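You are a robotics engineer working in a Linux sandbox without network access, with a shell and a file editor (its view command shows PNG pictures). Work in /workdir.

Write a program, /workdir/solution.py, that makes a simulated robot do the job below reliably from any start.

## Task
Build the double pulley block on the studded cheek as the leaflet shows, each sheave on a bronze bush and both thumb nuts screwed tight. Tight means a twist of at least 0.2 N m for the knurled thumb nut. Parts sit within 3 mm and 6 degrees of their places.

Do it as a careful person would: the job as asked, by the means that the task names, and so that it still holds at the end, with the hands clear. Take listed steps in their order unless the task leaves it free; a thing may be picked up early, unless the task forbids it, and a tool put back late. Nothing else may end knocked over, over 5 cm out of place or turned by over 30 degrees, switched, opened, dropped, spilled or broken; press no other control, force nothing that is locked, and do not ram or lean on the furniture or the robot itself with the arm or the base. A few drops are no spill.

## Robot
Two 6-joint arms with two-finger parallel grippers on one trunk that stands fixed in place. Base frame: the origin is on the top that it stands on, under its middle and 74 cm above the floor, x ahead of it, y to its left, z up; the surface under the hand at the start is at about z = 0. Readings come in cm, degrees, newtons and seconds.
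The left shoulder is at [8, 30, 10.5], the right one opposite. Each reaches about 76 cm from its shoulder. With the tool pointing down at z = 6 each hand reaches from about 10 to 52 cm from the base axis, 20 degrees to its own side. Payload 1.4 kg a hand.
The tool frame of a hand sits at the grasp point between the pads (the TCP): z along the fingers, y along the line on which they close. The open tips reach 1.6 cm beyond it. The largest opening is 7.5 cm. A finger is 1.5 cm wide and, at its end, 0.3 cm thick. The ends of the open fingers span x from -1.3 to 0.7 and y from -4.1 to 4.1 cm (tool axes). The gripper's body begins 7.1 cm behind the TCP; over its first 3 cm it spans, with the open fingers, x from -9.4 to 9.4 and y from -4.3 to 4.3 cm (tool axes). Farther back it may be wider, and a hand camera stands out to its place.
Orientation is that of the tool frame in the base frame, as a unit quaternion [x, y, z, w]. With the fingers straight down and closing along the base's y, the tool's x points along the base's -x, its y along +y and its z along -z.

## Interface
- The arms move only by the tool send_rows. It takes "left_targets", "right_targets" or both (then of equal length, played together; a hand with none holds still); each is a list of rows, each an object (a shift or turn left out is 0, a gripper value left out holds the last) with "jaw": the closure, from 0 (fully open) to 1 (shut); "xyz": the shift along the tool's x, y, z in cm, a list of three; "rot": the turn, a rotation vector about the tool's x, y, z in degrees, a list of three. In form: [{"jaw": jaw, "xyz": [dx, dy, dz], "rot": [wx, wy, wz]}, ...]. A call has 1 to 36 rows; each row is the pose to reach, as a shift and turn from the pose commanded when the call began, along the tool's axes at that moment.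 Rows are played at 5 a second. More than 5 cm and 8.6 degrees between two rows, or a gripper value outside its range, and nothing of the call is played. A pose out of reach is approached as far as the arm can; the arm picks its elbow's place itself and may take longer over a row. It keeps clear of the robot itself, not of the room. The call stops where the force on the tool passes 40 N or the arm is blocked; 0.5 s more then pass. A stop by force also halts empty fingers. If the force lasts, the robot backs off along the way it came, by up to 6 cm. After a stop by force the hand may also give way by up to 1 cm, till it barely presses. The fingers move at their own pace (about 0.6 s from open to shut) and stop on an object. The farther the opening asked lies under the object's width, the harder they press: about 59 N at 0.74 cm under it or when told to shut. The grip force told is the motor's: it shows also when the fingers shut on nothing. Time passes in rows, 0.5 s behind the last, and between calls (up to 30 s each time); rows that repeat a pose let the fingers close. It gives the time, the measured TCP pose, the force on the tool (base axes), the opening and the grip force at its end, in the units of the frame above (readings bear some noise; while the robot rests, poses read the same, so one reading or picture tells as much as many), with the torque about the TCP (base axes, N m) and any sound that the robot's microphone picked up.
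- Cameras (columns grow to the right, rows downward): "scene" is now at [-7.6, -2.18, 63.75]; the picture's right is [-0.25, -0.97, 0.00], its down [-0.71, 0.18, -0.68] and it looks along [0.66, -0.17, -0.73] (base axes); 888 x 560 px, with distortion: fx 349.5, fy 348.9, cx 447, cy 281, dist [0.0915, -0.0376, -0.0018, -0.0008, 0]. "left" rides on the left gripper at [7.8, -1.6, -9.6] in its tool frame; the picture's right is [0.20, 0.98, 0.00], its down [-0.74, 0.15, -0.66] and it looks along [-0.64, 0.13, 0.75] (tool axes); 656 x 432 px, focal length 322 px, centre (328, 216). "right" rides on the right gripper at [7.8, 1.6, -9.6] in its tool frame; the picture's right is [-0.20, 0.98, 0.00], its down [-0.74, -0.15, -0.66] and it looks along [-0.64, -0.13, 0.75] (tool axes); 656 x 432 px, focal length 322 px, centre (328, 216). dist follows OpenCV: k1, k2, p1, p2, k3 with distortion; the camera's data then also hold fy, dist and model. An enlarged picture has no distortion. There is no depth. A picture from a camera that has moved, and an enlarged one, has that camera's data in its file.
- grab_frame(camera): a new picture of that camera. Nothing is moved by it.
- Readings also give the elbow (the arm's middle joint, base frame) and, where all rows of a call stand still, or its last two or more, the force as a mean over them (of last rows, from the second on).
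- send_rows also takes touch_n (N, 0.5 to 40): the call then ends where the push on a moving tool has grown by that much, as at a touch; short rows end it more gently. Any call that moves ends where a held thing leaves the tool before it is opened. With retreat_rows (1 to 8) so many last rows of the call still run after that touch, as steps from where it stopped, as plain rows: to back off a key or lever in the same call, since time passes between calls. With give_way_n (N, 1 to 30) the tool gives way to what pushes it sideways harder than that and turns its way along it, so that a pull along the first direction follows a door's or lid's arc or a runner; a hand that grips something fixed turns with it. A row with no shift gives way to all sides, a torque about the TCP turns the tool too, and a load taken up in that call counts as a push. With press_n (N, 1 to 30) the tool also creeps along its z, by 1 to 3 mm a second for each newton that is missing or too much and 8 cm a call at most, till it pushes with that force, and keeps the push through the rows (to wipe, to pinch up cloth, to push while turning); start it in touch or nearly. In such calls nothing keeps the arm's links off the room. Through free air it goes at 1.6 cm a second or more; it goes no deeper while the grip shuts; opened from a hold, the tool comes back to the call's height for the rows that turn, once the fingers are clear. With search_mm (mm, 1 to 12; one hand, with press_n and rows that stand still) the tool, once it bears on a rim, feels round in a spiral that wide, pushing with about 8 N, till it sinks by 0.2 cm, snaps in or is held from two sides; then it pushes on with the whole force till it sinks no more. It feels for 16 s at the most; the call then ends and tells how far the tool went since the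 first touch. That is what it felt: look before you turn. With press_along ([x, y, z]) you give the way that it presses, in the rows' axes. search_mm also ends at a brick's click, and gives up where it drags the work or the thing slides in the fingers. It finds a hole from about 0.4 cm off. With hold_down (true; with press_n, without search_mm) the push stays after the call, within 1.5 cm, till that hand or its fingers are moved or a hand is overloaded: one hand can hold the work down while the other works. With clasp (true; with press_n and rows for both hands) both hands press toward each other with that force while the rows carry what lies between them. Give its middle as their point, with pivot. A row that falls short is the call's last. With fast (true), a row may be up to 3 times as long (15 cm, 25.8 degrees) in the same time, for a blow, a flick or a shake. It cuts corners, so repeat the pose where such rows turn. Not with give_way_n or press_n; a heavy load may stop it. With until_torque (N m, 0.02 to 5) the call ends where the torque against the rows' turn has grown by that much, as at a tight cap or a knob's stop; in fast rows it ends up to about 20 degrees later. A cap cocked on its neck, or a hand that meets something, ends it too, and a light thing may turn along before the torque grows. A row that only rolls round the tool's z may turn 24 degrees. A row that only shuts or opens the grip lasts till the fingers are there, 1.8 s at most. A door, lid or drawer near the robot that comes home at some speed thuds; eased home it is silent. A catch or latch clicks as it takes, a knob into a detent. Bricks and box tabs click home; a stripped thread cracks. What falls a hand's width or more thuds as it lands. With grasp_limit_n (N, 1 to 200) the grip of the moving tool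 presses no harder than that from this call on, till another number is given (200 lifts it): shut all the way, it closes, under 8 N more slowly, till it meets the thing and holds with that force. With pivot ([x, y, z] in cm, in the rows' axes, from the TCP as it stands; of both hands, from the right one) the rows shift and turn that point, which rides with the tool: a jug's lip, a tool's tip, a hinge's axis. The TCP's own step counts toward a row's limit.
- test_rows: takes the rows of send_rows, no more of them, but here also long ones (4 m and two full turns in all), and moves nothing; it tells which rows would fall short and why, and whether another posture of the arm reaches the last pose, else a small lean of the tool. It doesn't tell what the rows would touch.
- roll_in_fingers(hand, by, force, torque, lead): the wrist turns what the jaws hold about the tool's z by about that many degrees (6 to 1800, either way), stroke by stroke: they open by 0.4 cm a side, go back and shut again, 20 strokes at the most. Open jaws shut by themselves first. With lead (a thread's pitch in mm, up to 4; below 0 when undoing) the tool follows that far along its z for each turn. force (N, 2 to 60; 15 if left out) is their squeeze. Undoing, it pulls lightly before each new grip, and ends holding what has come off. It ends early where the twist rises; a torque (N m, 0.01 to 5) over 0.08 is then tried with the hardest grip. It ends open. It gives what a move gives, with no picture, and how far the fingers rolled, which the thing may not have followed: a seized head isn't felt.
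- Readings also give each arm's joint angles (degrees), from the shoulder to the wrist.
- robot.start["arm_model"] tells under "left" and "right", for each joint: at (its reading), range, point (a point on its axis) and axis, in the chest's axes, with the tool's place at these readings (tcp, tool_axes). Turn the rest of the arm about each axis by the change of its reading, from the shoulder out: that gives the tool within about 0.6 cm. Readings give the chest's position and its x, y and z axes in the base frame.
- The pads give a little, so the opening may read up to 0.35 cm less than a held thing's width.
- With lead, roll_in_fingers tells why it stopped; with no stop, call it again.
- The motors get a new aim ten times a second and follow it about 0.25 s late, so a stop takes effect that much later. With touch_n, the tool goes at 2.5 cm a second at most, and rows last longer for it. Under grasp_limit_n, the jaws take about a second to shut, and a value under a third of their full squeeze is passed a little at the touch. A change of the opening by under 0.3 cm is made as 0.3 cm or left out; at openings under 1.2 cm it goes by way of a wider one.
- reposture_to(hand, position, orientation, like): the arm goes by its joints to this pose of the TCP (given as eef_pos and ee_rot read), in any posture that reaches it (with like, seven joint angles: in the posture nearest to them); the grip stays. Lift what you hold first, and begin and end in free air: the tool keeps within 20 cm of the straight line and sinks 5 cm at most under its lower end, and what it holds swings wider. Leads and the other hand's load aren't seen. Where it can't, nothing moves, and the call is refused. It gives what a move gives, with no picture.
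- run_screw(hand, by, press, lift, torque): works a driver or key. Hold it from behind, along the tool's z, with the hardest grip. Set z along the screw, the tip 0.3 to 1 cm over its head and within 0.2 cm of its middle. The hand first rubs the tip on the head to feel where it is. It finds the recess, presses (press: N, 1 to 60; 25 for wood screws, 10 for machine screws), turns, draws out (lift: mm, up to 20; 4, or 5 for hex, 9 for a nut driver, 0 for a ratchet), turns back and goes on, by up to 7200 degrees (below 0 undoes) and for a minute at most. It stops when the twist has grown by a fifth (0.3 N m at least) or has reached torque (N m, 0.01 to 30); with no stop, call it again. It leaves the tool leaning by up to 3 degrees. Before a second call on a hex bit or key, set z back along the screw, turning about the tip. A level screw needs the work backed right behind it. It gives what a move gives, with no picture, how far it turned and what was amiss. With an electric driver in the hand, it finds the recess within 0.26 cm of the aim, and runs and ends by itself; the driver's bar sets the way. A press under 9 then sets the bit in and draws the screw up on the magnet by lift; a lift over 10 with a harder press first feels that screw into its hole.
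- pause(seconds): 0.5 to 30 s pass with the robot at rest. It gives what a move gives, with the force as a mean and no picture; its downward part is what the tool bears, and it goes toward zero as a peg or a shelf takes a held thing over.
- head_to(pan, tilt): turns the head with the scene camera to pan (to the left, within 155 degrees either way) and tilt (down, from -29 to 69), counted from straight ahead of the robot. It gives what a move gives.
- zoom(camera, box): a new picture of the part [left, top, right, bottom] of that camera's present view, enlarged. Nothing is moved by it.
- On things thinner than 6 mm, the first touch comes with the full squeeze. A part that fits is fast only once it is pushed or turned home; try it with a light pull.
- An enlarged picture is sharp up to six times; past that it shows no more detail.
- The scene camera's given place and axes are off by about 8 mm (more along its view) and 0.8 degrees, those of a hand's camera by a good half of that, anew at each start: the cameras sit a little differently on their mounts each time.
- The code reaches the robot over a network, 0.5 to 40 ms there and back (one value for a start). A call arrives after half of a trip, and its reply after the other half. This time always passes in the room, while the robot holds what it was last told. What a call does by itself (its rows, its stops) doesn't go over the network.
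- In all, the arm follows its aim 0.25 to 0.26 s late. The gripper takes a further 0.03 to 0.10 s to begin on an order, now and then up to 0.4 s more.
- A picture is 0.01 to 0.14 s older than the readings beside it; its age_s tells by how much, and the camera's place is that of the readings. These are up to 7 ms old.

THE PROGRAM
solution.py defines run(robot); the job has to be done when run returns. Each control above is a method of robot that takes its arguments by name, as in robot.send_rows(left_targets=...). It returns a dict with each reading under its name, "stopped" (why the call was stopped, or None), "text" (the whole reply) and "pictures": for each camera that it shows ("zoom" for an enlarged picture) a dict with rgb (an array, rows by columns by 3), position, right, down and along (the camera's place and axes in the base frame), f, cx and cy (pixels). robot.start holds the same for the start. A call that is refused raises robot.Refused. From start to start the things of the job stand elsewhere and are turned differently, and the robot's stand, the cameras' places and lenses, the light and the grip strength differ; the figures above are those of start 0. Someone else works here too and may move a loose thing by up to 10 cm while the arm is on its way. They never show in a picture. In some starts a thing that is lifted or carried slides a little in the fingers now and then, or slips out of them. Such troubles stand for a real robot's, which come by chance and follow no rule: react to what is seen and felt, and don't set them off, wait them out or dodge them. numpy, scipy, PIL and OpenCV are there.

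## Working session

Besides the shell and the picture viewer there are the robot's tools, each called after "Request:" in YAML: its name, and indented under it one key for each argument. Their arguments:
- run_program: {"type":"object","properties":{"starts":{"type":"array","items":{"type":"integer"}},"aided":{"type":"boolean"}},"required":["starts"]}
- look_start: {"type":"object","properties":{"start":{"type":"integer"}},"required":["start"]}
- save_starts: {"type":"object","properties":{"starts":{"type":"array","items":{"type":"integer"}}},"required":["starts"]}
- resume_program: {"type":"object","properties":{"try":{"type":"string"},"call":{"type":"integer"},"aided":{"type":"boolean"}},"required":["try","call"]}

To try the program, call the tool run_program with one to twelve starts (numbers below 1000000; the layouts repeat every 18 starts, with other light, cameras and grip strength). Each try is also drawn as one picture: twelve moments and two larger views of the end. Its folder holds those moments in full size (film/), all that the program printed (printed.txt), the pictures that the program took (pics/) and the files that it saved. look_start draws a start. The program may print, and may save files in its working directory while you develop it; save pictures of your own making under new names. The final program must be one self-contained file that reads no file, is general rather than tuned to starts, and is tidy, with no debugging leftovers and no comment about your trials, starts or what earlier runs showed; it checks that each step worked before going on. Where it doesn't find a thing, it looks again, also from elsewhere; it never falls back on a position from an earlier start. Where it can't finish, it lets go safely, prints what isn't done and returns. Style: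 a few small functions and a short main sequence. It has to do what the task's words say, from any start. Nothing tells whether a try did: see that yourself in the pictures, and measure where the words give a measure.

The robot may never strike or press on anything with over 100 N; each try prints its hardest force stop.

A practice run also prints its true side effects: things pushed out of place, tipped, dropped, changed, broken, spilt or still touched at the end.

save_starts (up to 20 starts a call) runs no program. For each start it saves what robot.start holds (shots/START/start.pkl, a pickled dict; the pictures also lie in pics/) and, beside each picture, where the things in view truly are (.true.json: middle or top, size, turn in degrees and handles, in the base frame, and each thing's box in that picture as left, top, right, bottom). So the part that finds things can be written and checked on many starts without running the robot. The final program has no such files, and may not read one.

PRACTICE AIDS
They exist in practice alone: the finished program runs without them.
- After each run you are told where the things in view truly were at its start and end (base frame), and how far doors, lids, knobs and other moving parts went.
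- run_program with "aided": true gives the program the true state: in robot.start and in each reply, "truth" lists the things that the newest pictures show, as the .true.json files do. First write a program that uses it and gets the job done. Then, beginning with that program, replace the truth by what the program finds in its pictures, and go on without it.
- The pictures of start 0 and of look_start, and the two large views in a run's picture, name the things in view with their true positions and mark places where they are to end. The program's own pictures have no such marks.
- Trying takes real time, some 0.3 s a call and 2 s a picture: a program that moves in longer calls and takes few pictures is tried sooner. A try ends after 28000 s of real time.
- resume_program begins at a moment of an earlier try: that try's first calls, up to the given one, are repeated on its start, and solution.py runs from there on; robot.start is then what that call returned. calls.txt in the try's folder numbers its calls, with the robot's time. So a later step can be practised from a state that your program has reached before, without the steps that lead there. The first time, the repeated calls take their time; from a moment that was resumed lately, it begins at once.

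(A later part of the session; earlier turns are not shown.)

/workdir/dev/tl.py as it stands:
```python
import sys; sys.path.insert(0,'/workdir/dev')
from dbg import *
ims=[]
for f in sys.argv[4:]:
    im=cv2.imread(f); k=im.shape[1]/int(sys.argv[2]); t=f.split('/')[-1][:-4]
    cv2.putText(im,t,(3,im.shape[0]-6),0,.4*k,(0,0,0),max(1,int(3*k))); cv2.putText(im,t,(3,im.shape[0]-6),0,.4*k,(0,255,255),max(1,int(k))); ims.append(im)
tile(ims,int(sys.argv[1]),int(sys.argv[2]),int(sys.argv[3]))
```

```bash
cd /workdir; cat dev/src/70_job.py dev/harness.py dev/dbg.py dev/build.py; cat solution.py
```

```text
# ---------------------------------------------------------------- handling the parts

class Bench:
    """The robot's hands and what is known of the things before it."""

    def __init__(self, robot):
        self.robot, self.things = robot, [Thing("pole", np.eye(4))]
        self.hands = {side: Hand(robot, side) for side in BASES}

    def all(self, kind):
        return [thing for thing in self.things if thing.kind == kind]

    @property
    def block(self):
        return self.all("cheek")[0]

    def solids(self, *but):
        return [solid for thing in self.things if thing not in but for solid in thing.solids]


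def travel(bench, hand, goal, opening=None):
    """Takes the hand to the goal by a free way, with the other arm out of it."""
    for other in bench.hands.values():
        parked = tool_pose(other.side, PARKED)
        if other is not hand and apart(other.pose, parked) > 3:
            drive(bench, other, parked)
    drive(bench, hand, goal, opening)


def drive(bench, hand, goal, opening=None):
    balls = hand_balls(hand.side, round(max(hand.opening, opening or 0), 1))
    if hand.load:
        balls = np.vstack([balls, load_balls(hand.load.kind, hand.held)])
    arms = [Balls(body(other.side, other.joints, hand_balls(other.side, round(other.opening, 1))))
            for other in bench.hands.values() if other is not hand]
    way = route(hand.side, hand.joints, joints_for(hand.side, goal), balls, bench.solids(hand.load) + arms)
    stopped = hand.follow(way, opening)["stopped"]
    if stopped or norm(difference(hand.pose, goal)[:3]) > 3:
        raise Trouble(f"the {hand.side} arm did not get there ({stopped})")
    hand.settle(goal, 0.4)


def middle_of(thing):
    return apply(thing.pose, [0, 0, height_of(thing.kind) / 2])


def spread_for(kind, shifted, tilted):
    return [shifted] * 3 + [tilted, tilted, tilted if kind in PLATES else 0]


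def sight(bench, hand, thing, reach=0.0):
    """Measures the thing's pose with the hand's camera; it may lie within reach of where it was."""
    view = hand.look(middle_of(thing), 2.4 * thing.shape[0].high[0] + 2 * reach + 2)
    blockers = hand.solids + bench.solids(thing, hand.load)
    yaws = (-8, -4, 0, 4, 8) if thing.kind in PLATES else (0,)
    guesses = [nudged(thing.pose, [0, 0, 0, 0, 0, yaw]) for yaw in yaws]
    guesses = search(view, thing.shape, guesses, reach, 3, blockers) if reach else [thing.pose]
    fits = [fit(view, thing.shape, guess, spread_for(thing.kind, 0.2, 2), blockers) for guess in guesses]
    pose, quality = max(fits, key=lambda result: result[1])
    if quality < 0.5:
        raise Trouble(f"the {thing.kind} is not where it was")
    if tilt_of(thing.pose) < 8:
        pose = hand.learn(id(thing), pose, min(LEVELS, key=lambda level: abs(level - thing.pose[2, 3])))
    drift = pose[:2, 3] - thing.pose[:2, 3]
    thing.pose = pose
    return drift


def check_hold(bench, hand):
    """Measures how the load sits in the fingers."""
    kind = hand.load.kind
    if not -0.6 < hand.opening - gripped_width(kind) < 0.3:
        raise Trouble(f"the {kind} is not in the fingers")
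    pose = hand.pose @ hand.held
    view = hand.look(apply(pose, [0, 0, height_of(kind) / 2]), 2.4 * SHAPES[kind][0].high[0] + 2)
    pose, quality = fit(view, SHAPES[kind], hand.pose @ hand.held, spread_for(kind, 0.2, 3), hand.solids[:2])
    if quality < 0.45:
        raise Trouble(f"the {kind} has shifted in the fingers")
    hand.held = inv(hand.pose) @ pose


def choose_grasp(bench, thing, seat):
    """The hand and the grasp that serve both for picking the thing up and for putting it on its seat."""
    solids = bench.solids(thing)
    for _, side, local in pick_options(thing, solids)[:25]:
        if seat_option(side, thing.kind, inv(local), seat, solids) is not None:
            return bench.hands[side], local
    raise Trouble(f"there is no way to grip the {thing.kind}")


def pick(bench, thing, seat):
    """Picks the thing up in a way that suits the seat, and gives the hand that holds it."""
    for _ in range(3):
        hand, local = choose_grasp(bench, thing, seat)
        travel(bench, hand, hover_for(thing, thing.pose @ local), approach_opening(thing.kind))
        drift = sight(bench, hand, thing, 2.5)
        for other in bench.things:
            if other is not thing and other.kind not in ("pole", "cheek"):
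                other.pose = shift(*drift) @ other.pose
        if norm(drift) < 0.7:
            break
    hand.settle(hover_for(thing, thing.pose @ local), 0.15)
    sight(bench, hand, thing)
    grasp = thing.pose @ local
    hand.move(shift(z=0.3) @ grasp, 1.0)
    hand.settle(grasp, 0.08)
    if thing.kind == "washer" and thing.pose[2, 3] < 1.2 and tilt_of(thing.pose) < 20:
        hand.move(shift(z=-0.45) @ grasp)
    before = hand.pose
    hand.set_opening(0)
    hand.load, hand.held = thing, inv(before) @ thing.pose
    hand.held[1, 3] = 0
    hand.move(shift(z=1.4) @ grasp, 0.7)
    hand.settle(hover_for(thing, grasp), 0.3)
    check_hold(bench, hand)
    return hand


def let_go(hand, rise):
    """Opens the fingers a little and lifts them straight up."""
    hand.set_opening(gripped_width(hand.load.kind) + 0.8)
    hand.load.pose, hand.load = hand.pose @ hand.held, None
    hand.move(shift(z=rise) @ hand.pose, 1.5)


def thread_on(bench, hand, seat, entry):
    """Lowers the load over the tip of its stud, axle or bush, which stands entry cm above the seat."""
    def aim(height):
        return bench.block.pose @ shift(z=height) @ seat @ inv(hand.held)

    for _ in range(4):
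        hand.settle(viewing_pose(hand.side, hand.load.kind, aim(entry + 0.4)), 0.15)
        check_hold(bench, hand)
        sight(bench, hand, bench.block)
        hand.move(aim(entry + 0.5), 1.0)
        hand.settle(aim(entry + 0.3), 0.05)
        low = aim(entry - 0.9)
        hand.move(low, 0.4)
        for radius in (0.15, 0.25, None):
            if difference(aim(entry), hand.pose)[2] < -0.5:
                return aim
            if radius:
                hand.follow([shift(x, y) @ low for x, y, _ in circle(radius, 0)[::2]] + [low])
        hand.settle(aim(entry + 0.7), 0.2)
    raise Trouble(f"the {hand.load.kind} does not go on")


def put_on(bench, hand, seat, entry):
    """Carries the load to the block, lowers it to its seat there and checks that it lies on it."""
    thing, block = hand.load, bench.block
    yaw = seat_option(hand.side, thing.kind, hand.held, block.pose @ seat, bench.solids(thing))
    if yaw is None:
        raise Trouble(f"there is no way to put the {thing.kind} on")
    seat = seat @ turn("z", yaw)
    over = block.pose @ shift(z=STUD_TOP + 0.5 - seat[2, 3]) @ seat @ inv(hand.held)
    travel(bench, hand, viewing_pose(hand.side, thing.kind, over))
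    sight(bench, hand, block, 2.5)
    hand.settle(viewing_pose(hand.side, thing.kind, block.pose @ shift(z=STUD_TOP + 0.5 - seat[2, 3]) @ seat @ inv(hand.held)), 0.2)
    aim = thread_on(bench, hand, seat, entry)
    rest = aim(resting_height(hand.held))
    hand.move(rest, 0.8)
    hand.settle(rest, 0.15)
    let_go(hand, STUD_TOP + 1.2 - apply(hand.pose, [0, 0, 1.6])[2])
    bench.things.remove(thing)
    block.parts.append(Thing(thing.kind, seat))
    sight(bench, hand, block)


def move_cheek(bench):
    """Brings the cheek to a free place that both arms reach."""
    spot = work_spot(bench.block, bench.solids(bench.block))
    if spot is bench.block.pose:
        return
    hand = pick(bench, bench.block, spot)
    yaw = seat_option(hand.side, "cheek", hand.held, spot, bench.solids(bench.block))
    travel(bench, hand, shift(z=3) @ spot @ turn("z", yaw) @ inv(hand.held))
    check_hold(bench, hand)
    down = spot @ turn("z", yaw) @ inv(hand.held)
    hand.settle(shift(z=0.5) @ down, 0.2)
    hand.move(shift(z=-0.4) @ down, 0.4)
    let_go(hand, 4.5)
    sight(bench, hand, bench.block, 1.0)


def calibrate(bench, hand):
    """Looks at the cheek from several postures, which shows the errors of the arm's joint readings."""
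    x, y, _ = bench.block.pose[:3, 3]
    swing = np.degrees(np.arctan2(*([x, y] - BASES[hand.side][:2])[::-1]))
    hand.visit += 1
    for roll, lean, ahead, aside in ((0, 0, 1, -5), (0, 0, 1, 5), (60, 0, 2, 0), (0, 20, 3, 0), (-60, 0, 2, 0)):
        with contextlib.suppress(Trouble):
            travel(bench, hand, shift(x, y, 11.5) @ turn("z", swing + roll) @ turn("y", -lean) @ DOWN @ shift(ahead, aside))
            sight(bench, hand, bench.block, 1.5)


def hold_down(bench, hand, press):
    """Presses the shut fingers on the block, in a pose given in the block's frame, and keeps them there."""
    travel(bench, hand, shift(z=2) @ bench.block.pose @ press, 0)
    sight(bench, hand, bench.block, 1.5)
    hand.settle(shift(z=0.8) @ bench.block.pose @ press, 0.15)
    hand.follow([hand.pose] * 12, press_n=12, press_along=(-hand.reading[2, :3]).tolist(), hold_down=True)
    if norm(difference(bench.block.pose @ press, hand.pose)[:3]) > 1.5:
        raise Trouble("the hand that holds the block slid off")
"""dev harness: logs to log.txt, saves overlays, checkpoints"""
import os; os.environ['OMP_NUM_THREADS']='1'; os.environ['OPENBLAS_NUM_THREADS']='1'
import sys; sys.path.insert(0,'/workdir/dev')
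import lib, dbg, re, traceback, inspect
from dbg import *
cv2.setNumThreads(1)
class S: n=0; t=0.; t0=time.time(); truth={}; k=0; last=None
LOG=open('log.txt','w',buffering=1) if 'runs' in os.getcwd() else sys.stdout
def log(*a): print('[%d %.0f]'%(S.n,S.t),*a,file=LOG)
class Rob:
    def __init__(s,r): s.r=r; s.start=r.start; s.Refused=r.Refused
    def __getattr__(s,name):
        f=getattr(s.r,name)
        def call(**k):
            r=f(**k); S.n+=1; S.t=r.get('time',S.t); S.last=r
            if r.get('stopped'): log('STOPPED',name,r['stopped'])
            return r
        return call
def caller(n=2): return sys._getframe(n).f_code.co_name
def patch():
    fit0=lib.fit
    def fit(view,shape,pose,spread,blockers=(),**k):
        F,q=fit0(view,shape,pose,spread,blockers,**k); best=getattr(view,'best',-1)
        if not hasattr(view,'best'): S.k+=1; view.k=S.k
        if q>best and 'runs' in os.getcwd():
            view.best=q
            try: cv2.imwrite('d%04d.jpg'%S.n,overlay(view,moved(shape,F),blockers,crop=False,text='%d q%.2f'%(S.n,q)),[1,85])
            except Exception as e: pass
            S.q=q
        return F,q
    lib.fit=fit
    sight0=lib.sight
    def sight(bench,hand,thing,*a,**k):
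        P=thing.pose
        try: return sight0(bench,hand,thing,*a,**k)
        finally:
            tr=[t for t in S.last.get('truth',[]) if NAMES.get(t['name'])==thing.kind]
            tr=min((true_pose(t) for t in tr),key=lambda T:apart(T,thing.pose),default=None)
            log(' see',hand.side[0],thing.kind,'q%.2f'%S.q,difference(P,thing.pose),'z%.2f tilt%.1f'%(thing.pose[2,3],tilt_of(thing.pose)),'' if tr is None else 'true%s'%(tr[:2,3]-thing.pose[:2,3]))
    lib.sight=sight
    hold0=lib.check_hold
    def check_hold(bench,hand,*a,**k):
        P=hand.held
        try: return hold0(bench,hand,*a,**k)
        finally: log(' hold','q%.2f'%S.q,difference(P,hand.held),'op',hand.opening)
    lib.check_hold=check_hold
    f0=lib.Hand.follow
    def follow(self,poses,*a,**k):
        r=f0(self,poses,*a,**k)
        log('   mv',self.side[0],len(poses),self.pose[:3,3],'miss',difference(poses[-1],self.pose),'F',r[self.side+'_ft_force'],'Mz',r[self.side+'_moment'][2],'op',self.opening,caller(2) if caller(2) not in('move','set_opening') else caller(3))
        return r
    lib.Hand.follow=follow
def checkpoint(bench,tag):
    r=bench.robot; bench.robot=None
    for h in bench.hands.values(): h.robot=None
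    pickle.dump((bench,S.n),open('cp_%s.pkl'%tag,'wb')); bench.robot=r
    for h in bench.hands.values(): h.robot=r
    log('CHECKPOINT',tag,'real %.0f cpu %.0f'%(time.time()-S.t0,time.process_time()),[h.offsets for h in bench.hands.values()])
def restore(f,robot):
    bench,S.n=pickle.load(open(f,'rb')); bench.robot=robot
    for h in bench.hands.values(): h.robot=robot
    return bench
def start_no(): return int(re.search(r'start(\d+)',os.getcwd()).group(1))
import sys; sys.path.insert(0,'/workdir/dev')
import numpy as np, cv2, pickle, json, time
from lib import *
from mont import mont
np.set_printoptions(precision=2, suppress=True, linewidth=170)
NAMES={'studded cheek':'cheek','hook plate':'hook plate','top cheek':'top cheek','bronze bush':'bush','rope sheave':'sheave','steel spacer':'spacer','thick washer':'washer','knurled thumb nut':'nut','pulley leaflet':'leaflet'}
def true_pose(t):
    T=shift(t['centre'][0],t['centre'][1],t['foot_top_z'][0])@turn('z',t['yaw'])
    if 'hook' in t['name']: T=T@shift(-3.37)
    return T
def true_things(s):
    from lay import layout
    return [(NAMES[t['name']],true_pose(t),t) for t in layout(s%18)]
def overlay(view,solids,blockers=(),k=1,crop=True,text=None,im=None,col=(0,255,0)):
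    if im is None: im=cv2.resize(view.rgb[:,:,::-1],None,fx=k,fy=k,interpolation=cv2.INTER_CUBIC)
    P,_=outline(solids,view.eye,blockers); P=P[view.shows(P)]
    uv=(view.pixels(P)+.5)*k-.5
    for u in uv: cv2.circle(im,tuple(np.rint(u*16).astype(int).tolist()),13,col,-1,cv2.LINE_AA,4)
    if crop and len(uv):
        lo=np.maximum(uv.min(0)-25,0).astype(int); hi=(uv.max(0)+25).astype(int); im=im[lo[1]:hi[1],lo[0]:hi[0]].copy()
    if text: cv2.putText(im,text,(3,14),cv2.FONT_HERSHEY_SIMPLEX,.45,(0,0,0),3); cv2.putText(im,text,(3,14),cv2.FONT_HERSHEY_SIMPLEX,.45,(255,255,255),1)
    return im
def load(f):
    d=json.load(open(f[:-3]+'json')); d['rgb']=cv2.imread(f)[:,:,::-1].copy(); return d
def tile(ims,cols,w=300,h=None,out='/tmp/m.png'):
    h=h or w; o=[]
    for i in ims:
        k=min(w/i.shape[1],h/i.shape[0]); c=np.zeros((h,w,3),np.uint8); j=cv2.resize(i,None,fx=k,fy=k,interpolation=cv2.INTER_AREA if k<1 else cv2.INTER_CUBIC)[:h,:w]; c[:j.shape[0],:j.shape[1]]=j; o.append(c)
    mont(o,cols,out)
def fake_things(s,noise=0.):
    TH=true_things(s); rng=np.random.default_rng(s); out=[]
    if s%18==8 and sum(k=='washer' for k,_,_ in TH)==1:
        W=[t for k,t,_ in TH if k=='washer'][0]; L=[t for k,t,_ in TH if k=='leaflet'][0]
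        TH.append(('washer',shift(*(L[:3,0]*4.6))@shift(0,0,-1.4)@W,{'tilt':44,'centre':[0,0,1.6]}))
    L=[t for k,t,_ in TH if k=='leaflet'][0]; W=sorted([t for k,t,_ in TH if k=='washer'],key=lambda t:-t[2,3])
    d=W[1][:3,3]-W[0][:3,3]; u=L[:3,0]*np.sign(d@L[:3,0]); S=shift(*(W[0][:3,3]+3*u)[:2])@turn('z',np.degrees(np.arctan2(u[1],u[0])))
    for k,T,t in TH:
        if k=='leaflet': T=T@shift(0,-9.65)
        if k=='washer' and t['tilt']>20: T=shift(T[0,3],T[1,3],1.6)@turn('z',yaw_of(S))@turn('y',-44)@shift(z=-.125)
        elif k=='washer': T[2,3]=2.2 if T[2,3]>2 else .8
        elif k in PLATES[1:]: T[2,3]=1.8
        else: T[2,3]=0
        out.append(Thing(k,T))
        if k=='hook plate': out.append(Thing('rack',shift(z=-1.8)@T))
    out.append(Thing('stand',S))
    e=rng.normal(0,noise,2)
    for t in out: t.pose=shift(*e)@t.pose
    return out+[Thing('pole',np.eye(4))]
STEPS=[('bush',0,.8),('sheave',0,.8),('spacer',1,.8),('spacer',-1,.8),('hook plate',0,2.6),('bush',0,3.4),('sheave',0,3.4),('spacer',1,3.4),('spacer',-1,3.4),('top cheek',0,5.2),('washer',1,6),('washer',-1,6),('nut',1,7),('nut',-1,7)]
import glob,sys
parts=sorted(glob.glob('/workdir/dev/src/*.py'))
text='\n\n\n'.join(open(f).read().strip('\n') for f in parts)+'\n'
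open('/workdir/dev/lib.py','w').write(text)
if 'final' in sys.argv: open('/workdir/solution.py','w').write(text)
print(len(text.splitlines()),'lines')
import sys; sys.path.insert(0,'/workdir/dev')
from harness import *
def run(robot):
    patch0=None; robot=Rob(robot); B=lib.Bench(robot); out={}
    for h in B.hands.values():
        way=np.r_[np.linspace(h.joints,PARKED[h.side]*[0,1,1,1,1,1],5)[1:],np.linspace(PARKED[h.side]*[0,1,1,1,1,1],PARKED[h.side],7)[1:]]
        h.move(*[tool_pose(h.side,q) for q in way])
    robot.head_to(pan=robot.start['head pan, tilt'][0],tilt=54); p=robot.grab_frame(camera='scene')['pictures']['scene']; out['lens']=p
    V=View(p,camera_pose(p)); out['whole']=robot.zoom(camera='scene',box=[0,0,*V.size.tolist()])['pictures']['zoom']; out['tiles']=[]
    for x in (10,30,50,70):
        for y in range(-60,41,20):
            c=np.array([x,y,1.])
            if V.shows(c) and min(norm(c[:2]-b[:2]) for b in BASES.values())<72:
                out['tiles'].append((c,robot.zoom(camera='scene',box=V.box_round(c,30))['pictures']['zoom']))
    out['joints']={s:h.joints for s,h in B.hands.items()}
    pickle.dump(out,open('survey.pkl','wb'))
```

View /workdir/start0/pics/000_scene.png

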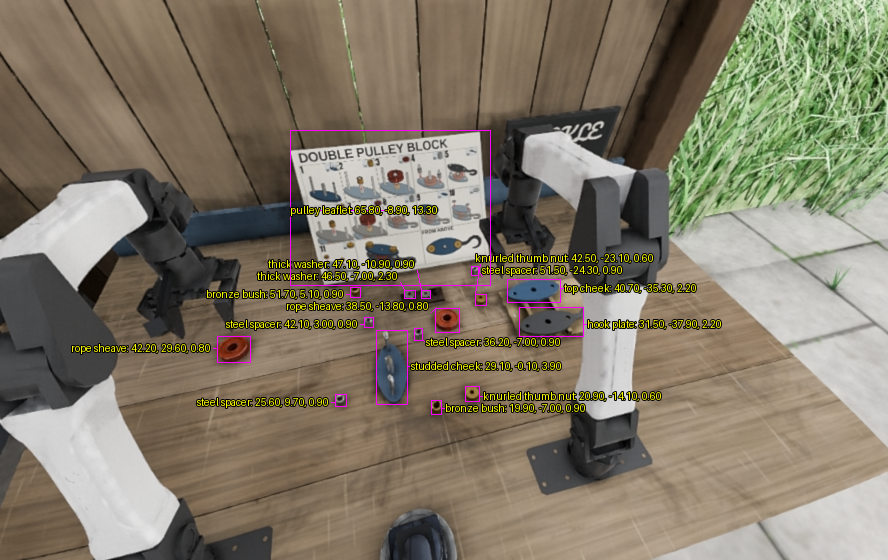

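```bash
cd /workdir; ls runs; ls runs/018*; cat dev/t9.py dev/t11.py dev/t4.py; ls shots
```

```text
002_start0
003_start0
004_start14
004_start25
004_start7
004_start8
005_start0
005_start18
006_start0
007_start0
008_start0
009_start0
010_start0
011_start0
012_start0
013_start0
013_start12
013_start7
014_start0
014_start12
014_start7
015_start12
016_start12
017_start12
018_start12
020_start14
021_start19
021_start20
021_start21
021_start26
021_start27
021_start35
calls.txt
cp_13.pkl
cp_held.pkl
d0437.jpg
d0440.jpg
d0446.jpg
d0448.jpg
d0451.jpg
d0452.jpg
d0469.jpg
d0471.jpg
d0475.jpg
film
film.png
log.txt
pics
printed.txt
solution.py
from dbg import *
def stack(P,hook=0):
    B=Thing('cheek',P)
    for k,x,z in STEPS: B.parts.append(Thing(k,shift(x*STUD_X,0,z)@turn('z',hook*(k=='hook plate'))))
    return B
if __name__=='__main__':
  for x,y in ((18,3),(29,2)):
    for yaw in (0,30,60,90,135):
        B=stack(shift(x,y)@turn('z',yaw)); out=[]; t0=time.time()
        for sg in (1,-1):
            try:
                side,rolls,P=screwing_plan(B.pose@shift(sg*STUD_X,0,6.25),apply(B.pose,[-sg*STUD_X,0,8.2]),B.solids+SHAPES['pole'])
                hs='left' if side=='right' else 'right'
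                out.append('%s %d..%d lean%.0f J%s'%(side[0],rolls[0],rolls[-1],180-tilt_of(P),joints_for(hs,P).round()))
            except Trouble: out.append('FAIL')
        print(x,y,yaw,out,'%.0fs'%(time.time()-t0),flush=True)
from dbg import *
d=pickle.load(open(sys.argv[1]+'/survey.pkl','rb')); print(len(d['tiles']),d['whole']['rgb'].shape,d['whole']['f'],d['lens']['f'])
ims=[d['whole']['rgb'][:,:,::-1].copy()]
for c,p in d['tiles']:
    im=p['rgb'][:,:,::-1].copy(); V=View(p,camera_pose(p))
    cv2.polylines(im,[V.pixels(c+np.array([[10,10,0],[10,-10,0],[-10,-10,0],[-10,10,0]])).astype(np.int32)],True,(0,255,0),2); ims.append(im)
tile(ims,5,355,224)
from dbg import *
for s in map(int,sys.argv[1:]):
    t0=time.time(); things=fake_things(s); B=[t for t in things if t.kind=='cheek'][0]; out=[]
    others=lambda *x:[so for t in things if t not in x for so in t.solids]
    spot=work_spot(B,others(B))
    if spot is not B.pose:
        o=pick_options(B,others(B)); out.append('MOVE(%.0f,%.0f,%.0f)%s'%(*spot[:2,3],yaw_of(spot),o[0][1][0] if o else 'FAIL')); B.pose=spot
    for k,x,z in STEPS:
        t=min((t for t in things if t.kind==k),key=lambda t:apart(t.pose,B.pose)); seat=shift(x*STUD_X,0,z)
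        o=pick_options(t,others(t)); res='NOPICK(%.0f,%.0f)'%tuple(t.pose[:2,3]) if not o else 'NOSEAT'; yaw=0
        for n,(c,side,G) in enumerate(o[:12]):
            y=seat_option(side,k,inv(G),B.pose@seat,others(t))
            if y is not None:
                yaw=y; lean=180-tilt_of(G); res='%s%.0f/%.1f'%(side[0],lean,c)+('#%d'%n if n else '')
                hv=joints_for(side,hover_for(t,t.pose@G)); ov=viewing_pose(side,k,shift(z=STUD_TOP+.5-z)@B.pose@seat@turn('z',y)@G)
                hb=hand_balls(side,approach_opening(k))
                try: route(side,PARKED,hv,hb,others())
                except Trouble: res+='NOWAY1'
                try: route(side,hv,joints_for(side,ov),np.vstack([hand_balls(side,gripped_width(k)),load_balls(k,inv(G))]),others(t))
                except Trouble: res+='NOWAY2'
                break
        out.append(k[:2]+':'+res); things.remove(t); B.shape+=moved(SHAPES[k],seat@turn('z',yaw))
    print(s,' '.join(out),'%.0fs'%(time.time()-t0),flush=True)
0
1
10
11
12
13
14
15
16
17
2
3
4
5
6
7
8
9
```

```bash
cd /workdir; cat runs/018_start12/solution.py; cut -c1-170 runs/018_start12/log.txt | tail -60; cat runs/014_start12/solution.py
```

```text
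import sys; sys.path.insert(0,'/workdir/dev')
from harness import *
def convert(B,n):
    for t in B.things:
        sh=t.__dict__.pop('shape'); t.parts=[]
        if t.kind=='cheek':
            i=4
            for k,x,z in STEPS[:n]: t.parts.append(Thing(k,sh[i].pose)); i+=len(SHAPES[k])
def run(robot):
    patch(); robot=Rob(robot); B=restore('/workdir/runs/014_start12/cp_12.pkl',robot); convert(B,13)
    try:
        blk=B.block; k,x,z=STEPS[13]; seat=shift(x*STUD_X,0,z)
        h=lib.pick(B,B.all('nut')[0],blk.pose@seat); lib.put_on(B,h,seat,STUD_TOP-z); checkpoint(B,'13')
        nut,other=blk.parts[-2:]
        side,rolls,press=screwing_plan(blk.pose@shift(nut.pose[0,3],0,6.25),apply(blk.pose@other.pose,[0,0,1.2]),B.solids())
        log('PLAN',side,rolls,180-tilt_of(press))
        h=B.hands[side]; hp=[x for x in B.hands.values() if x is not h][0]
        lib.hold_down(B,hp,inv(blk.pose)@press); log(S.last['text'][-400:])
        aim=lambda roll:nut_grip(side,blk.pose@nut.pose,roll)
        lib.drive(B,h,shift(z=2.5)@aim(rolls[0]),NUT_OPENING); lib.sight(B,h,blk,1.5); h.move(aim(rolls[0]),1); checkpoint(B,'held')
        def tell(tag,r):
            h.look(apply(blk.pose@nut.pose,[0,0,.6]),15); T=S.last['truth']
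            n=min([t for t in T if 'nut' in t['name']],key=lambda t:norm(t['centre'][:2]-h.pose[:2,3])); c=[t for t in T if 'top' in t['name']][0]
            log(tag,'J6 %.1f'%h.joints[5],'M',r[side+'_moment'][2],'hF',r[hp.side+'_ft_force'],'op',h.opening,'z%.2f'%h.pose[2,3],'est%.2f'%nut.pose[2,3],'nut',n['centre'],n['yaw'],'blk',c['yaw'],c['tilt'],'rel',(n['yaw']-c['yaw'])%360,r['stopped'] or '',r.get('sound',''))
        for i in range(40):
            h.settle(aim(rolls[0]),.15); r=h.set_opening(0)
            if nut.pose[2,3]<6.29: break
            r=h.follow([aim(x) for x in np.arange(rolls[0]-8,rolls[-1]-1,-8)],until_torque=.3); tell('turn',r)
            nut.pose=shift(z=-.125*(rolls[0]-rolls[-1])/360)@nut.pose
            h.set_opening(NUT_OPENING); h.follow([aim(x) for x in rolls[::-2]],fast=True)
        checkpoint(B,'near')
        for i in range(3):
            for x in rolls[1:]:
                r=h.move(aim(x)); tell('step',r)
            h.set_opening(NUT_OPENING); h.follow([aim(x) for x in rolls[::-2]],fast=True); h.settle(aim(rolls[0]),.15); r=h.set_opening(0); tell('shut',r)
        h.set_opening(NUT_OPENING); h.move(shift(z=4)@h.pose); hp.move(shift(z=4)@hp.pose)
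    except Exception: log(traceback.format_exc()); print('failed',traceback.format_exc()[-200:])
[490 621]    mv l 2 [30.46  0.72  8.53] miss [ 0.08 -0.12 -0.04 -0.25 -0.26 -0.  ] F [2.5, -2.4, 0.2] Mz -0.07 op 2.47 run
[491 627]    mv l 25 [30.42  0.62  8.62] miss [ 0.06 -0.11  0.04 -0.48  0.41  0.91] F [0.3, 0.2, 0.2] Mz 0.09 op 2.47 run
[492 627] turn J6 -92.8 M 0.09 hF [-6.1, -3.1, 10.6] op 2.47 z8.66 est6.86 nut [31.3, 0.6, 7.4] 169.0 blk -33.0 0 rel 202.0  
[493 628]    mv l 2 [30.39  0.66  8.64] miss [-0.02 -0.03 -0.01  0.25 -0.24 -0.22] F [2.0, -2.2, 1.2] Mz 0.04 op 4.17 run
[494 631]    mv l 11 [30.14  0.78  8.52] miss [-0.21  0.05  0.01  0.47  0.21 -0.68] F [-4.3, 3.7, -1.8] Mz -0.04 op 4.17 run
[495 632]    mv l 1 [30.37  0.83  8.52] miss [ 0.01  0.11  0.01  0.22 -0.05  0.09] F [-3.7, 2.4, -2.2] Mz 0.0 op 4.17 settle
[496 633]    mv l 2 [30.48  0.73  8.57] miss [ 0.11 -0.1   0.05 -0.41 -0.46  0.1 ] F [-0.6, 0.4, -0.5] Mz -0.01 op 2.33 run
[497 639]    mv l 25 [30.43  0.6   8.61] miss [ 0.07 -0.13  0.1  -0.48  0.41  0.8 ] F [0.0, 0.6, 1.7] Mz 0.09 op 2.31 run
[498 639] turn J6 -92.8 M 0.09 hF [-5.0, -2.2, 10.0] op 2.31 z8.65 est6.79 nut [31.4, 0.5, 7.3] -36.0 blk -35.0 5 rel 359.0  
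[499 640]    mv l 2 [30.45  0.61  8.63] miss [ 0.01 -0.06 -0.02  0.17 -0.16  0.05] F [1.9, -2.5, 0.6] Mz 0.01 op 4.22 run
[500 643]    mv l 11 [30.19  0.87  8.35] miss [-0.16  0.14 -0.1   0.45  0.23 -1.6 ] F [3.8, -4.8, 1.4] Mz -0.06 op 4.22 run
[501 643]    mv l 1 [30.34  0.85  8.36] miss [-0.01  0.13 -0.08  0.38 -0.1   0.44] F [-2.2, 2.6, -1.6] Mz -0.05 op 4.22 settle
[502 644]    mv l 2 [30.47  0.69  8.42] miss [ 0.13 -0.16  0.06 -0.46 -0.36  0.26] F [-1.2, -0.1, -0.7] Mz -0.01 op 2.47 run
[503 650]    mv l 25 [30.5   0.61  8.51] miss [ 0.15 -0.12  0.06 -0.41  0.56  0.69] F [1.0, -0.8, 0.4] Mz 0.08 op 2.47 run
[504 650] turn J6 -93.1 M 0.08 hF [-5.3, -1.9, 10.4] op 2.47 z8.50 est6.72 nut [31.4, 0.5, 7.2] 124.0 blk -35.0 5 rel 159.0  
[505 651]    mv l 2 [30.49  0.64  8.51] miss [ 0.03 -0.03  0.01  0.14 -0.01  0.  ] F [1.7, -2.7, 0.6] Mz 0.08 op 4.17 run
[506 654]    mv l 11 [29.99  0.83  8.38] miss [-0.36  0.11  0.    0.89  0.16 -0.99] F [3.1, -4.3, 1.4] Mz -0.06 op 4.17 run
[507 655]    mv l 1 [30.42  0.79  8.31] miss [ 0.07  0.07 -0.06 -0.09 -0.45 -0.02] F [5.3, -6.6, 2.8] Mz -0.04 op 4.17 settle
[508 656]    mv l 2 [30.56  0.72  8.32] miss [ 0.14 -0.07  0.   -0.25 -0.25  0.2 ] F [0.2, -0.5, 0.5] Mz -0.07 op 2.33 run
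[509 661]    mv l 25 [30.47  0.58  8.37] miss [ 0.11 -0.15 -0.01 -0.59  0.38  0.8 ] F [-1.6, 3.8, -0.2] Mz 0.11 op 2.31 run
[510 661] turn J6 -92.9 M 0.11 hF [-4.8, -2.3, 10.5] op 2.31 z8.41 est6.65 nut [31.4, 0.5, 7.2] -81.0 blk -36.0 5 rel 315.0  
[511 662]    mv l 2 [30.48  0.62  8.35] miss [ 0.03 -0.03 -0.06  0.01 -0.07  0.06] F [1.4, -1.1, 0.2] Mz 0.03 op 4.22 run
[512 665]    mv l 11 [30.04  0.74  8.37] miss [-0.31  0.01  0.07  0.88 -0.09 -1.46] F [5.9, -5.0, 2.1] Mz -0.04 op 4.22 run
[513 666]    mv l 1 [30.36  0.87  8.32] miss [ 0.01  0.15  0.01  0.11 -0.09  0.09] F [1.0, -2.1, 0.7] Mz -0.05 op 4.22 settle
[514 667]    mv l 2 [30.58  0.73  8.34] miss [ 0.22 -0.14  0.02 -0.51 -0.26  0.26] F [-0.8, -1.2, -0.2] Mz -0.05 op 2.47 run
[515 672]    mv l 25 [30.5   0.56  8.41] miss [ 0.14 -0.17  0.1  -0.73  0.46  1.06] F [1.6, -2.0, 1.5] Mz 0.05 op 2.47 run
[516 672] turn J6 -92.8 M 0.05 hF [-4.6, -2.2, 10.2] op 2.47 z8.43 est6.58 nut [31.5, 0.5, 7.1] 80.0 blk -36.0 5 rel 116.0  
[517 674]    mv l 2 [30.38  0.69  8.23] miss [-0.1   0.05 -0.21  0.63 -0.15 -0.15] F [2.2, -2.7, 0.5] Mz 0.01 op 4.17 run
[518 676]    mv l 11 [30.25  0.91  8.24] miss [-0.11  0.18  0.    0.4   0.07 -1.19] F [4.7, -5.0, 2.2] Mz -0.06 op 4.17 run
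[519 677]    mv l 1 [30.27  0.84  8.18] miss [-0.08  0.11 -0.06  0.43  0.05  0.09] F [0.3, -1.7, 0.7] Mz 0.01 op 4.17 settle
[520 678]    mv l 2 [30.53  0.58  8.18] miss [ 0.26 -0.26 -0.   -0.66 -0.72  0.35] F [1.3, -1.6, -0.6] Mz -0.04 op 2.31 run
[521 684]    mv l 25 [30.58  0.59  8.26] miss [ 0.23 -0.14  0.02 -0.63  0.13  0.8 ] F [-0.4, 4.6, 0.8] Mz 0.05 op 2.31 run
[522 684] turn J6 -93.1 M 0.05 hF [-4.1, -2.8, 10.0] op 2.31 z8.28 est6.51 nut [31.5, 0.5, 7.0] -126.0 blk -37.0 5 rel 271.0  
[523 685]    mv l 2 [30.48  0.77  8.32] miss [-0.08  0.07  0.03  0.36  0.18 -0.1 ] F [1.7, -0.6, 0.0] Mz 0.01 op 4.22 run
[524 688]    mv l 11 [30.03  0.75  8.23] miss [-0.32  0.02  0.06  0.78  0.37 -0.99] F [2.0, -2.8, 0.0] Mz -0.04 op 4.22 run
[525 688]    mv l 1 [30.27  0.81  8.14] miss [-0.08  0.08 -0.03  0.01 -0.15 -0.16] F [0.9, -1.5, 0.4] Mz -0.03 op 4.22 settle
[526 690]    mv l 2 [30.58  0.64  8.1 ] miss [ 0.31 -0.17 -0.04 -0.66 -0.46  0.62] F [2.0, -2.3, 0.1] Mz -0.03 op 2.47 run
[527 696]    mv l 25 [30.58  0.58  8.18] miss [ 0.23 -0.15  0.01 -0.61  0.02  0.58] F [0.3, 1.6, 0.1] Mz 0.09 op 2.47 run
[528 696] turn J6 -93.3 M 0.09 hF [-5.2, -1.9, 10.4] op 2.47 z8.20 est6.44 nut [31.5, 0.5, 7.0] 36.0 blk -37.0 4 rel 73.0  
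[529 697]    mv l 2 [30.5   0.68  8.2 ] miss [-0.04  0.02  0.    0.31  0.1  -0.13] F [1.3, -2.3, -0.4] Mz 0.02 op 4.17 run
[530 700]    mv l 11 [29.9   0.91  8.1 ] miss [-0.45  0.18  0.    0.73  0.47 -0.98] F [4.2, -5.7, 1.5] Mz -0.04 op 4.17 run
[531 700]    mv l 1 [30.33  0.84  8.09] miss [-0.02  0.11 -0.01  0.23 -0.05  0.45] F [5.3, -6.1, 1.4] Mz -0.06 op 4.17 settle
[532 702]    mv l 2 [30.6   0.61  8.06] miss [ 0.27 -0.22 -0.04 -0.45 -0.62  0.25] F [1.5, -2.1, 0.5] Mz 0.02 op 2.31 run
[532 702] Traceback (most recent call last):
  File "solution.py", line 28, in run
    r=h.follow([aim(x) for x in np.arange(rolls[0]-8,rolls[-1]-1,-8)],until_torque=.3); tell('turn',r)
  File "/workdir/dev/harness.py", line 49, in follow
    r=f0(self,poses,*a,**k)
  File "/workdir/dev/lib.py", line 510, in follow
    reply = self.note(self.robot.send_rows(**{self.side + "_targets": rows}, **options))
                      ~~~~~~~~~~~~~~~~~~~~^^^^^^^^^^^^^^^^^^^^^^^^^^^^^^^^^^^^^^^^^^^^^
  File "/workdir/dev/harness.py", line 15, in call
    r=f(**k); S.n+=1; S.t=r.get('time',S.t); S.last=r
           ~~~~~~~~~~~~^^
Refused: row 1 steps farther than a row can; nothing moved

import sys; sys.path.insert(0,'/workdir/dev')
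from harness import *
def run(robot):
    patch(); robot=Rob(robot); B=lib.Bench(robot); B.things=fake_things(start_no(),.6)
    try:
        lib.move_cheek(B)
        for h in B.hands.values(): lib.calibrate(B,h)
        checkpoint(B,'cheek')
        for i,(k,x,z) in enumerate(STEPS):
            t=min(B.all(k),key=lambda t:apart(t.pose,B.block.pose)); seat=shift(x*STUD_X,0,z)
            entry=AXLE_TOP-z if k=='bush' else 1.78 if k=='sheave' else STUD_TOP-z
            log('STEP',i,k)
            h=lib.pick(B,t,B.block.pose@seat); lib.put_on(B,h,seat,entry); checkpoint(B,str(i))
    except Exception: log(traceback.format_exc()); print('failed',traceback.format_exc()[-200:])
```

```bash
cd /workdir; ls runs/018_start12/film runs/018_start12/pics | tail -60 | tr '\n' ' '; grep -n -E "turn|PLAN|see|CHECK" runs/018_start12/log.txt | cut -c1-200; python3 dev/tl.py 2 600 400 runs/018_start12/film/*1[01]*.* 2>&1 | tail -1
```

```text
runs/018_start12/film: 00_534s.png 01_563s.png 02_563s.png 03_594s.png 04_594s.png 05_627s.png 06_627s.png 07_661s.png 08_661s.png 09_697s.png 10_697s.png 11_702s.png  runs/018_start12/pics: 480_zoom.json 480_zoom.png 482_zoom.json 482_zoom.png 485_zoom.json 485_zoom.png 491_zoom.json 491_zoom.png 493_zoom.json 493_zoom.png 496_zoom.json 496_zoom.png 497_zoom.json 497_zoom.png 515_zoom.json 515_zoom.png 517_zoom.json 517_zoom.png 522_zoom.json 522_zoom.png 528_zoom.json 528_zoom.png 533_zoom.json 533_zoom.png 540_zoom.json 540_zoom.png 546_zoom.json 546_zoom.png 552_zoom.json 552_zoom.png 559_zoom.json 559_zoom.png 565_zoom.json 565_zoom.png 571_zoom.json 571_zoom.png 577_zoom.json 577_zoom.png 2:[437 541]  see r nut q0.72 [-0.27  0.25 -0.06  0.47  0.04 -0.  ] z-0.06 tilt0.5 true[ 1.05 -0.27]
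5:[440 543]  see r nut q0.68 [-0.06 -0.04  0.07  0.04 -0.22 -0.  ] z0.01 tilt0.5 true[ 1.11 -0.24]
13:[448 553]  see r cheek q0.71 [-0.3  -0.1  -0.01 -1.1   0.39 -0.09] z0.00 tilt1.1 true[0.97 0.12]
17:[452 556]  see r cheek q0.70 [-0.13  0.05  0.08 -0.2  -0.31  0.06] z0.08 tilt0.7 true[1.11 0.06]
34:[469 571]  see r cheek q0.55 [-0.11 -0.05 -0.05 -0.13  0.3   0.1 ] z0.03 tilt1.0 true[1.12 0.12]
35:[469 571] CHECKPOINT 13 real 52 cpu 7 [array([-0.1 ,  0.33,  0.55,  1.59, -0.19, -3.44]), array([ 0.26,  0.36, -0.01,  3.02, -3.59, -5.24])]
36:[469 571] PLAN left [ 100   90   80   70   60   50   40   30   20   10    0  -10  -20  -30  -40  -50  -60  -70  -80  -90 -100] 54.999999999999986
38:[471 582]  see r cheek q0.61 [ 0.5   0.23  0.14 -0.36 -0.79 -0.  ] z0.17 tilt0.2 true[ 0.72 -0.11]
47:right joints allow a turn about the tool's z of: [100.0, -140.0]
52:[475 594]  see l cheek q0.60 [-0.18  0.12 -0.3   0.29  0.43 -0.12] z-0.13 tilt0.6 true[ 0.9  -0.23]
54:[476 597] CHECKPOINT held real 114 cpu 16 [array([-0.09,  0.31,  0.56,  1.58, -0.19, -3.44]), array([ 0.24,  0.37, -0.02,  3.  , -3.58, -5.  ])]
59:[481 605] turn J6 -93.0 M 0.06 hF [-6.7, -2.6, 12.5] op 2.46 z8.70 est7.00 nut [31.3, 0.6, 7.5] -142.0 blk -32.0 0 rel 250.0  
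64:[486 615] turn J6 -93.2 M 0.07 hF [-6.1, -2.3, 12.0] op 2.29 z8.87 est6.93 nut [31.3, 0.6, 7.4] 9.0 blk -33.0 0 rel 42.0  
70:[492 627] turn J6 -92.8 M 0.09 hF [-6.1, -3.1, 10.6] op 2.47 z8.66 est6.86 nut [31.3, 0.6, 7.4] 169.0 blk -33.0 0 rel 202.0  
76:[498 639] turn J6 -92.8 M 0.09 hF [-5.0, -2.2, 10.0] op 2.31 z8.65 est6.79 nut [31.4, 0.5, 7.3] -36.0 blk -35.0 5 rel 359.0  
82:[504 650] turn J6 -93.1 M 0.08 hF [-5.3, -1.9, 10.4] op 2.47 z8.50 est6.72 nut [31.4, 0.5, 7.2] 124.0 blk -35.0 5 rel 159.0  
88:[510 661] turn J6 -92.9 M 0.11 hF [-4.8, -2.3, 10.5] op 2.31 z8.41 est6.65 nut [31.4, 0.5, 7.2] -81.0 blk -36.0 5 rel 315.0  
94:[516 672] turn J6 -92.8 M 0.05 hF [-4.6, -2.2, 10.2] op 2.47 z8.43 est6.58 nut [31.5, 0.5, 7.1] 80.0 blk -36.0 5 rel 116.0  
100:[522 684] turn J6 -93.1 M 0.05 hF [-4.1, -2.8, 10.0] op 2.31 z8.28 est6.51 nut [31.5, 0.5, 7.0] -126.0 blk -37.0 5 rel 271.0  
106:[528 696] turn J6 -93.3 M 0.09 hF [-5.2, -1.9, 10.4] op 2.47 z8.20 est6.44 nut [31.5, 0.5, 7.0] 36.0 blk -37.0 4 rel 73.0  
113:    r=h.follow([aim(x) for x in np.arange(rolls[0]-8,rolls[-1]-1,-8)],until_torque=.3); tell('turn',r)
```

View /tmp/m.png

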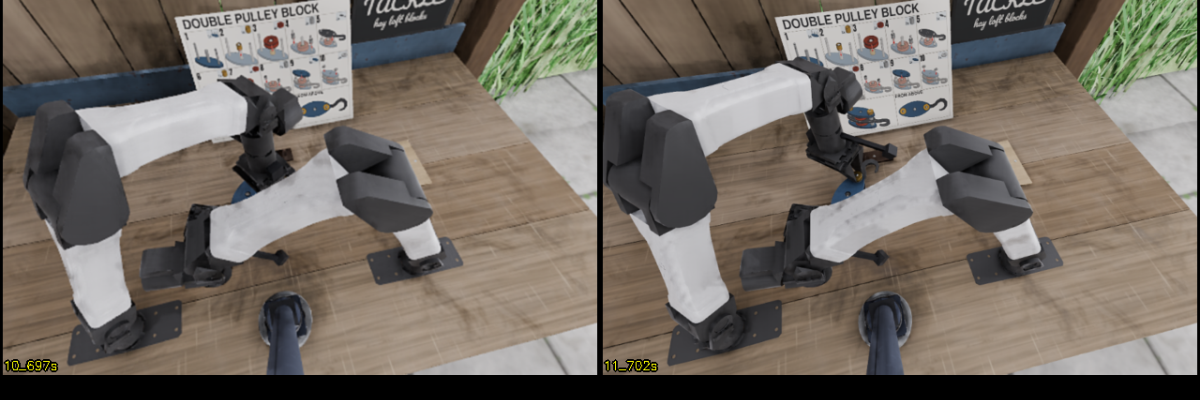

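```bash
cd /workdir; python3 dev/tl.py 3 440 290 runs/018_start12/pics/{533,540,546,552,565,577}_zoom.png; cp /tmp/m.png /tmp/m2.png
```

```text
(no output)
```

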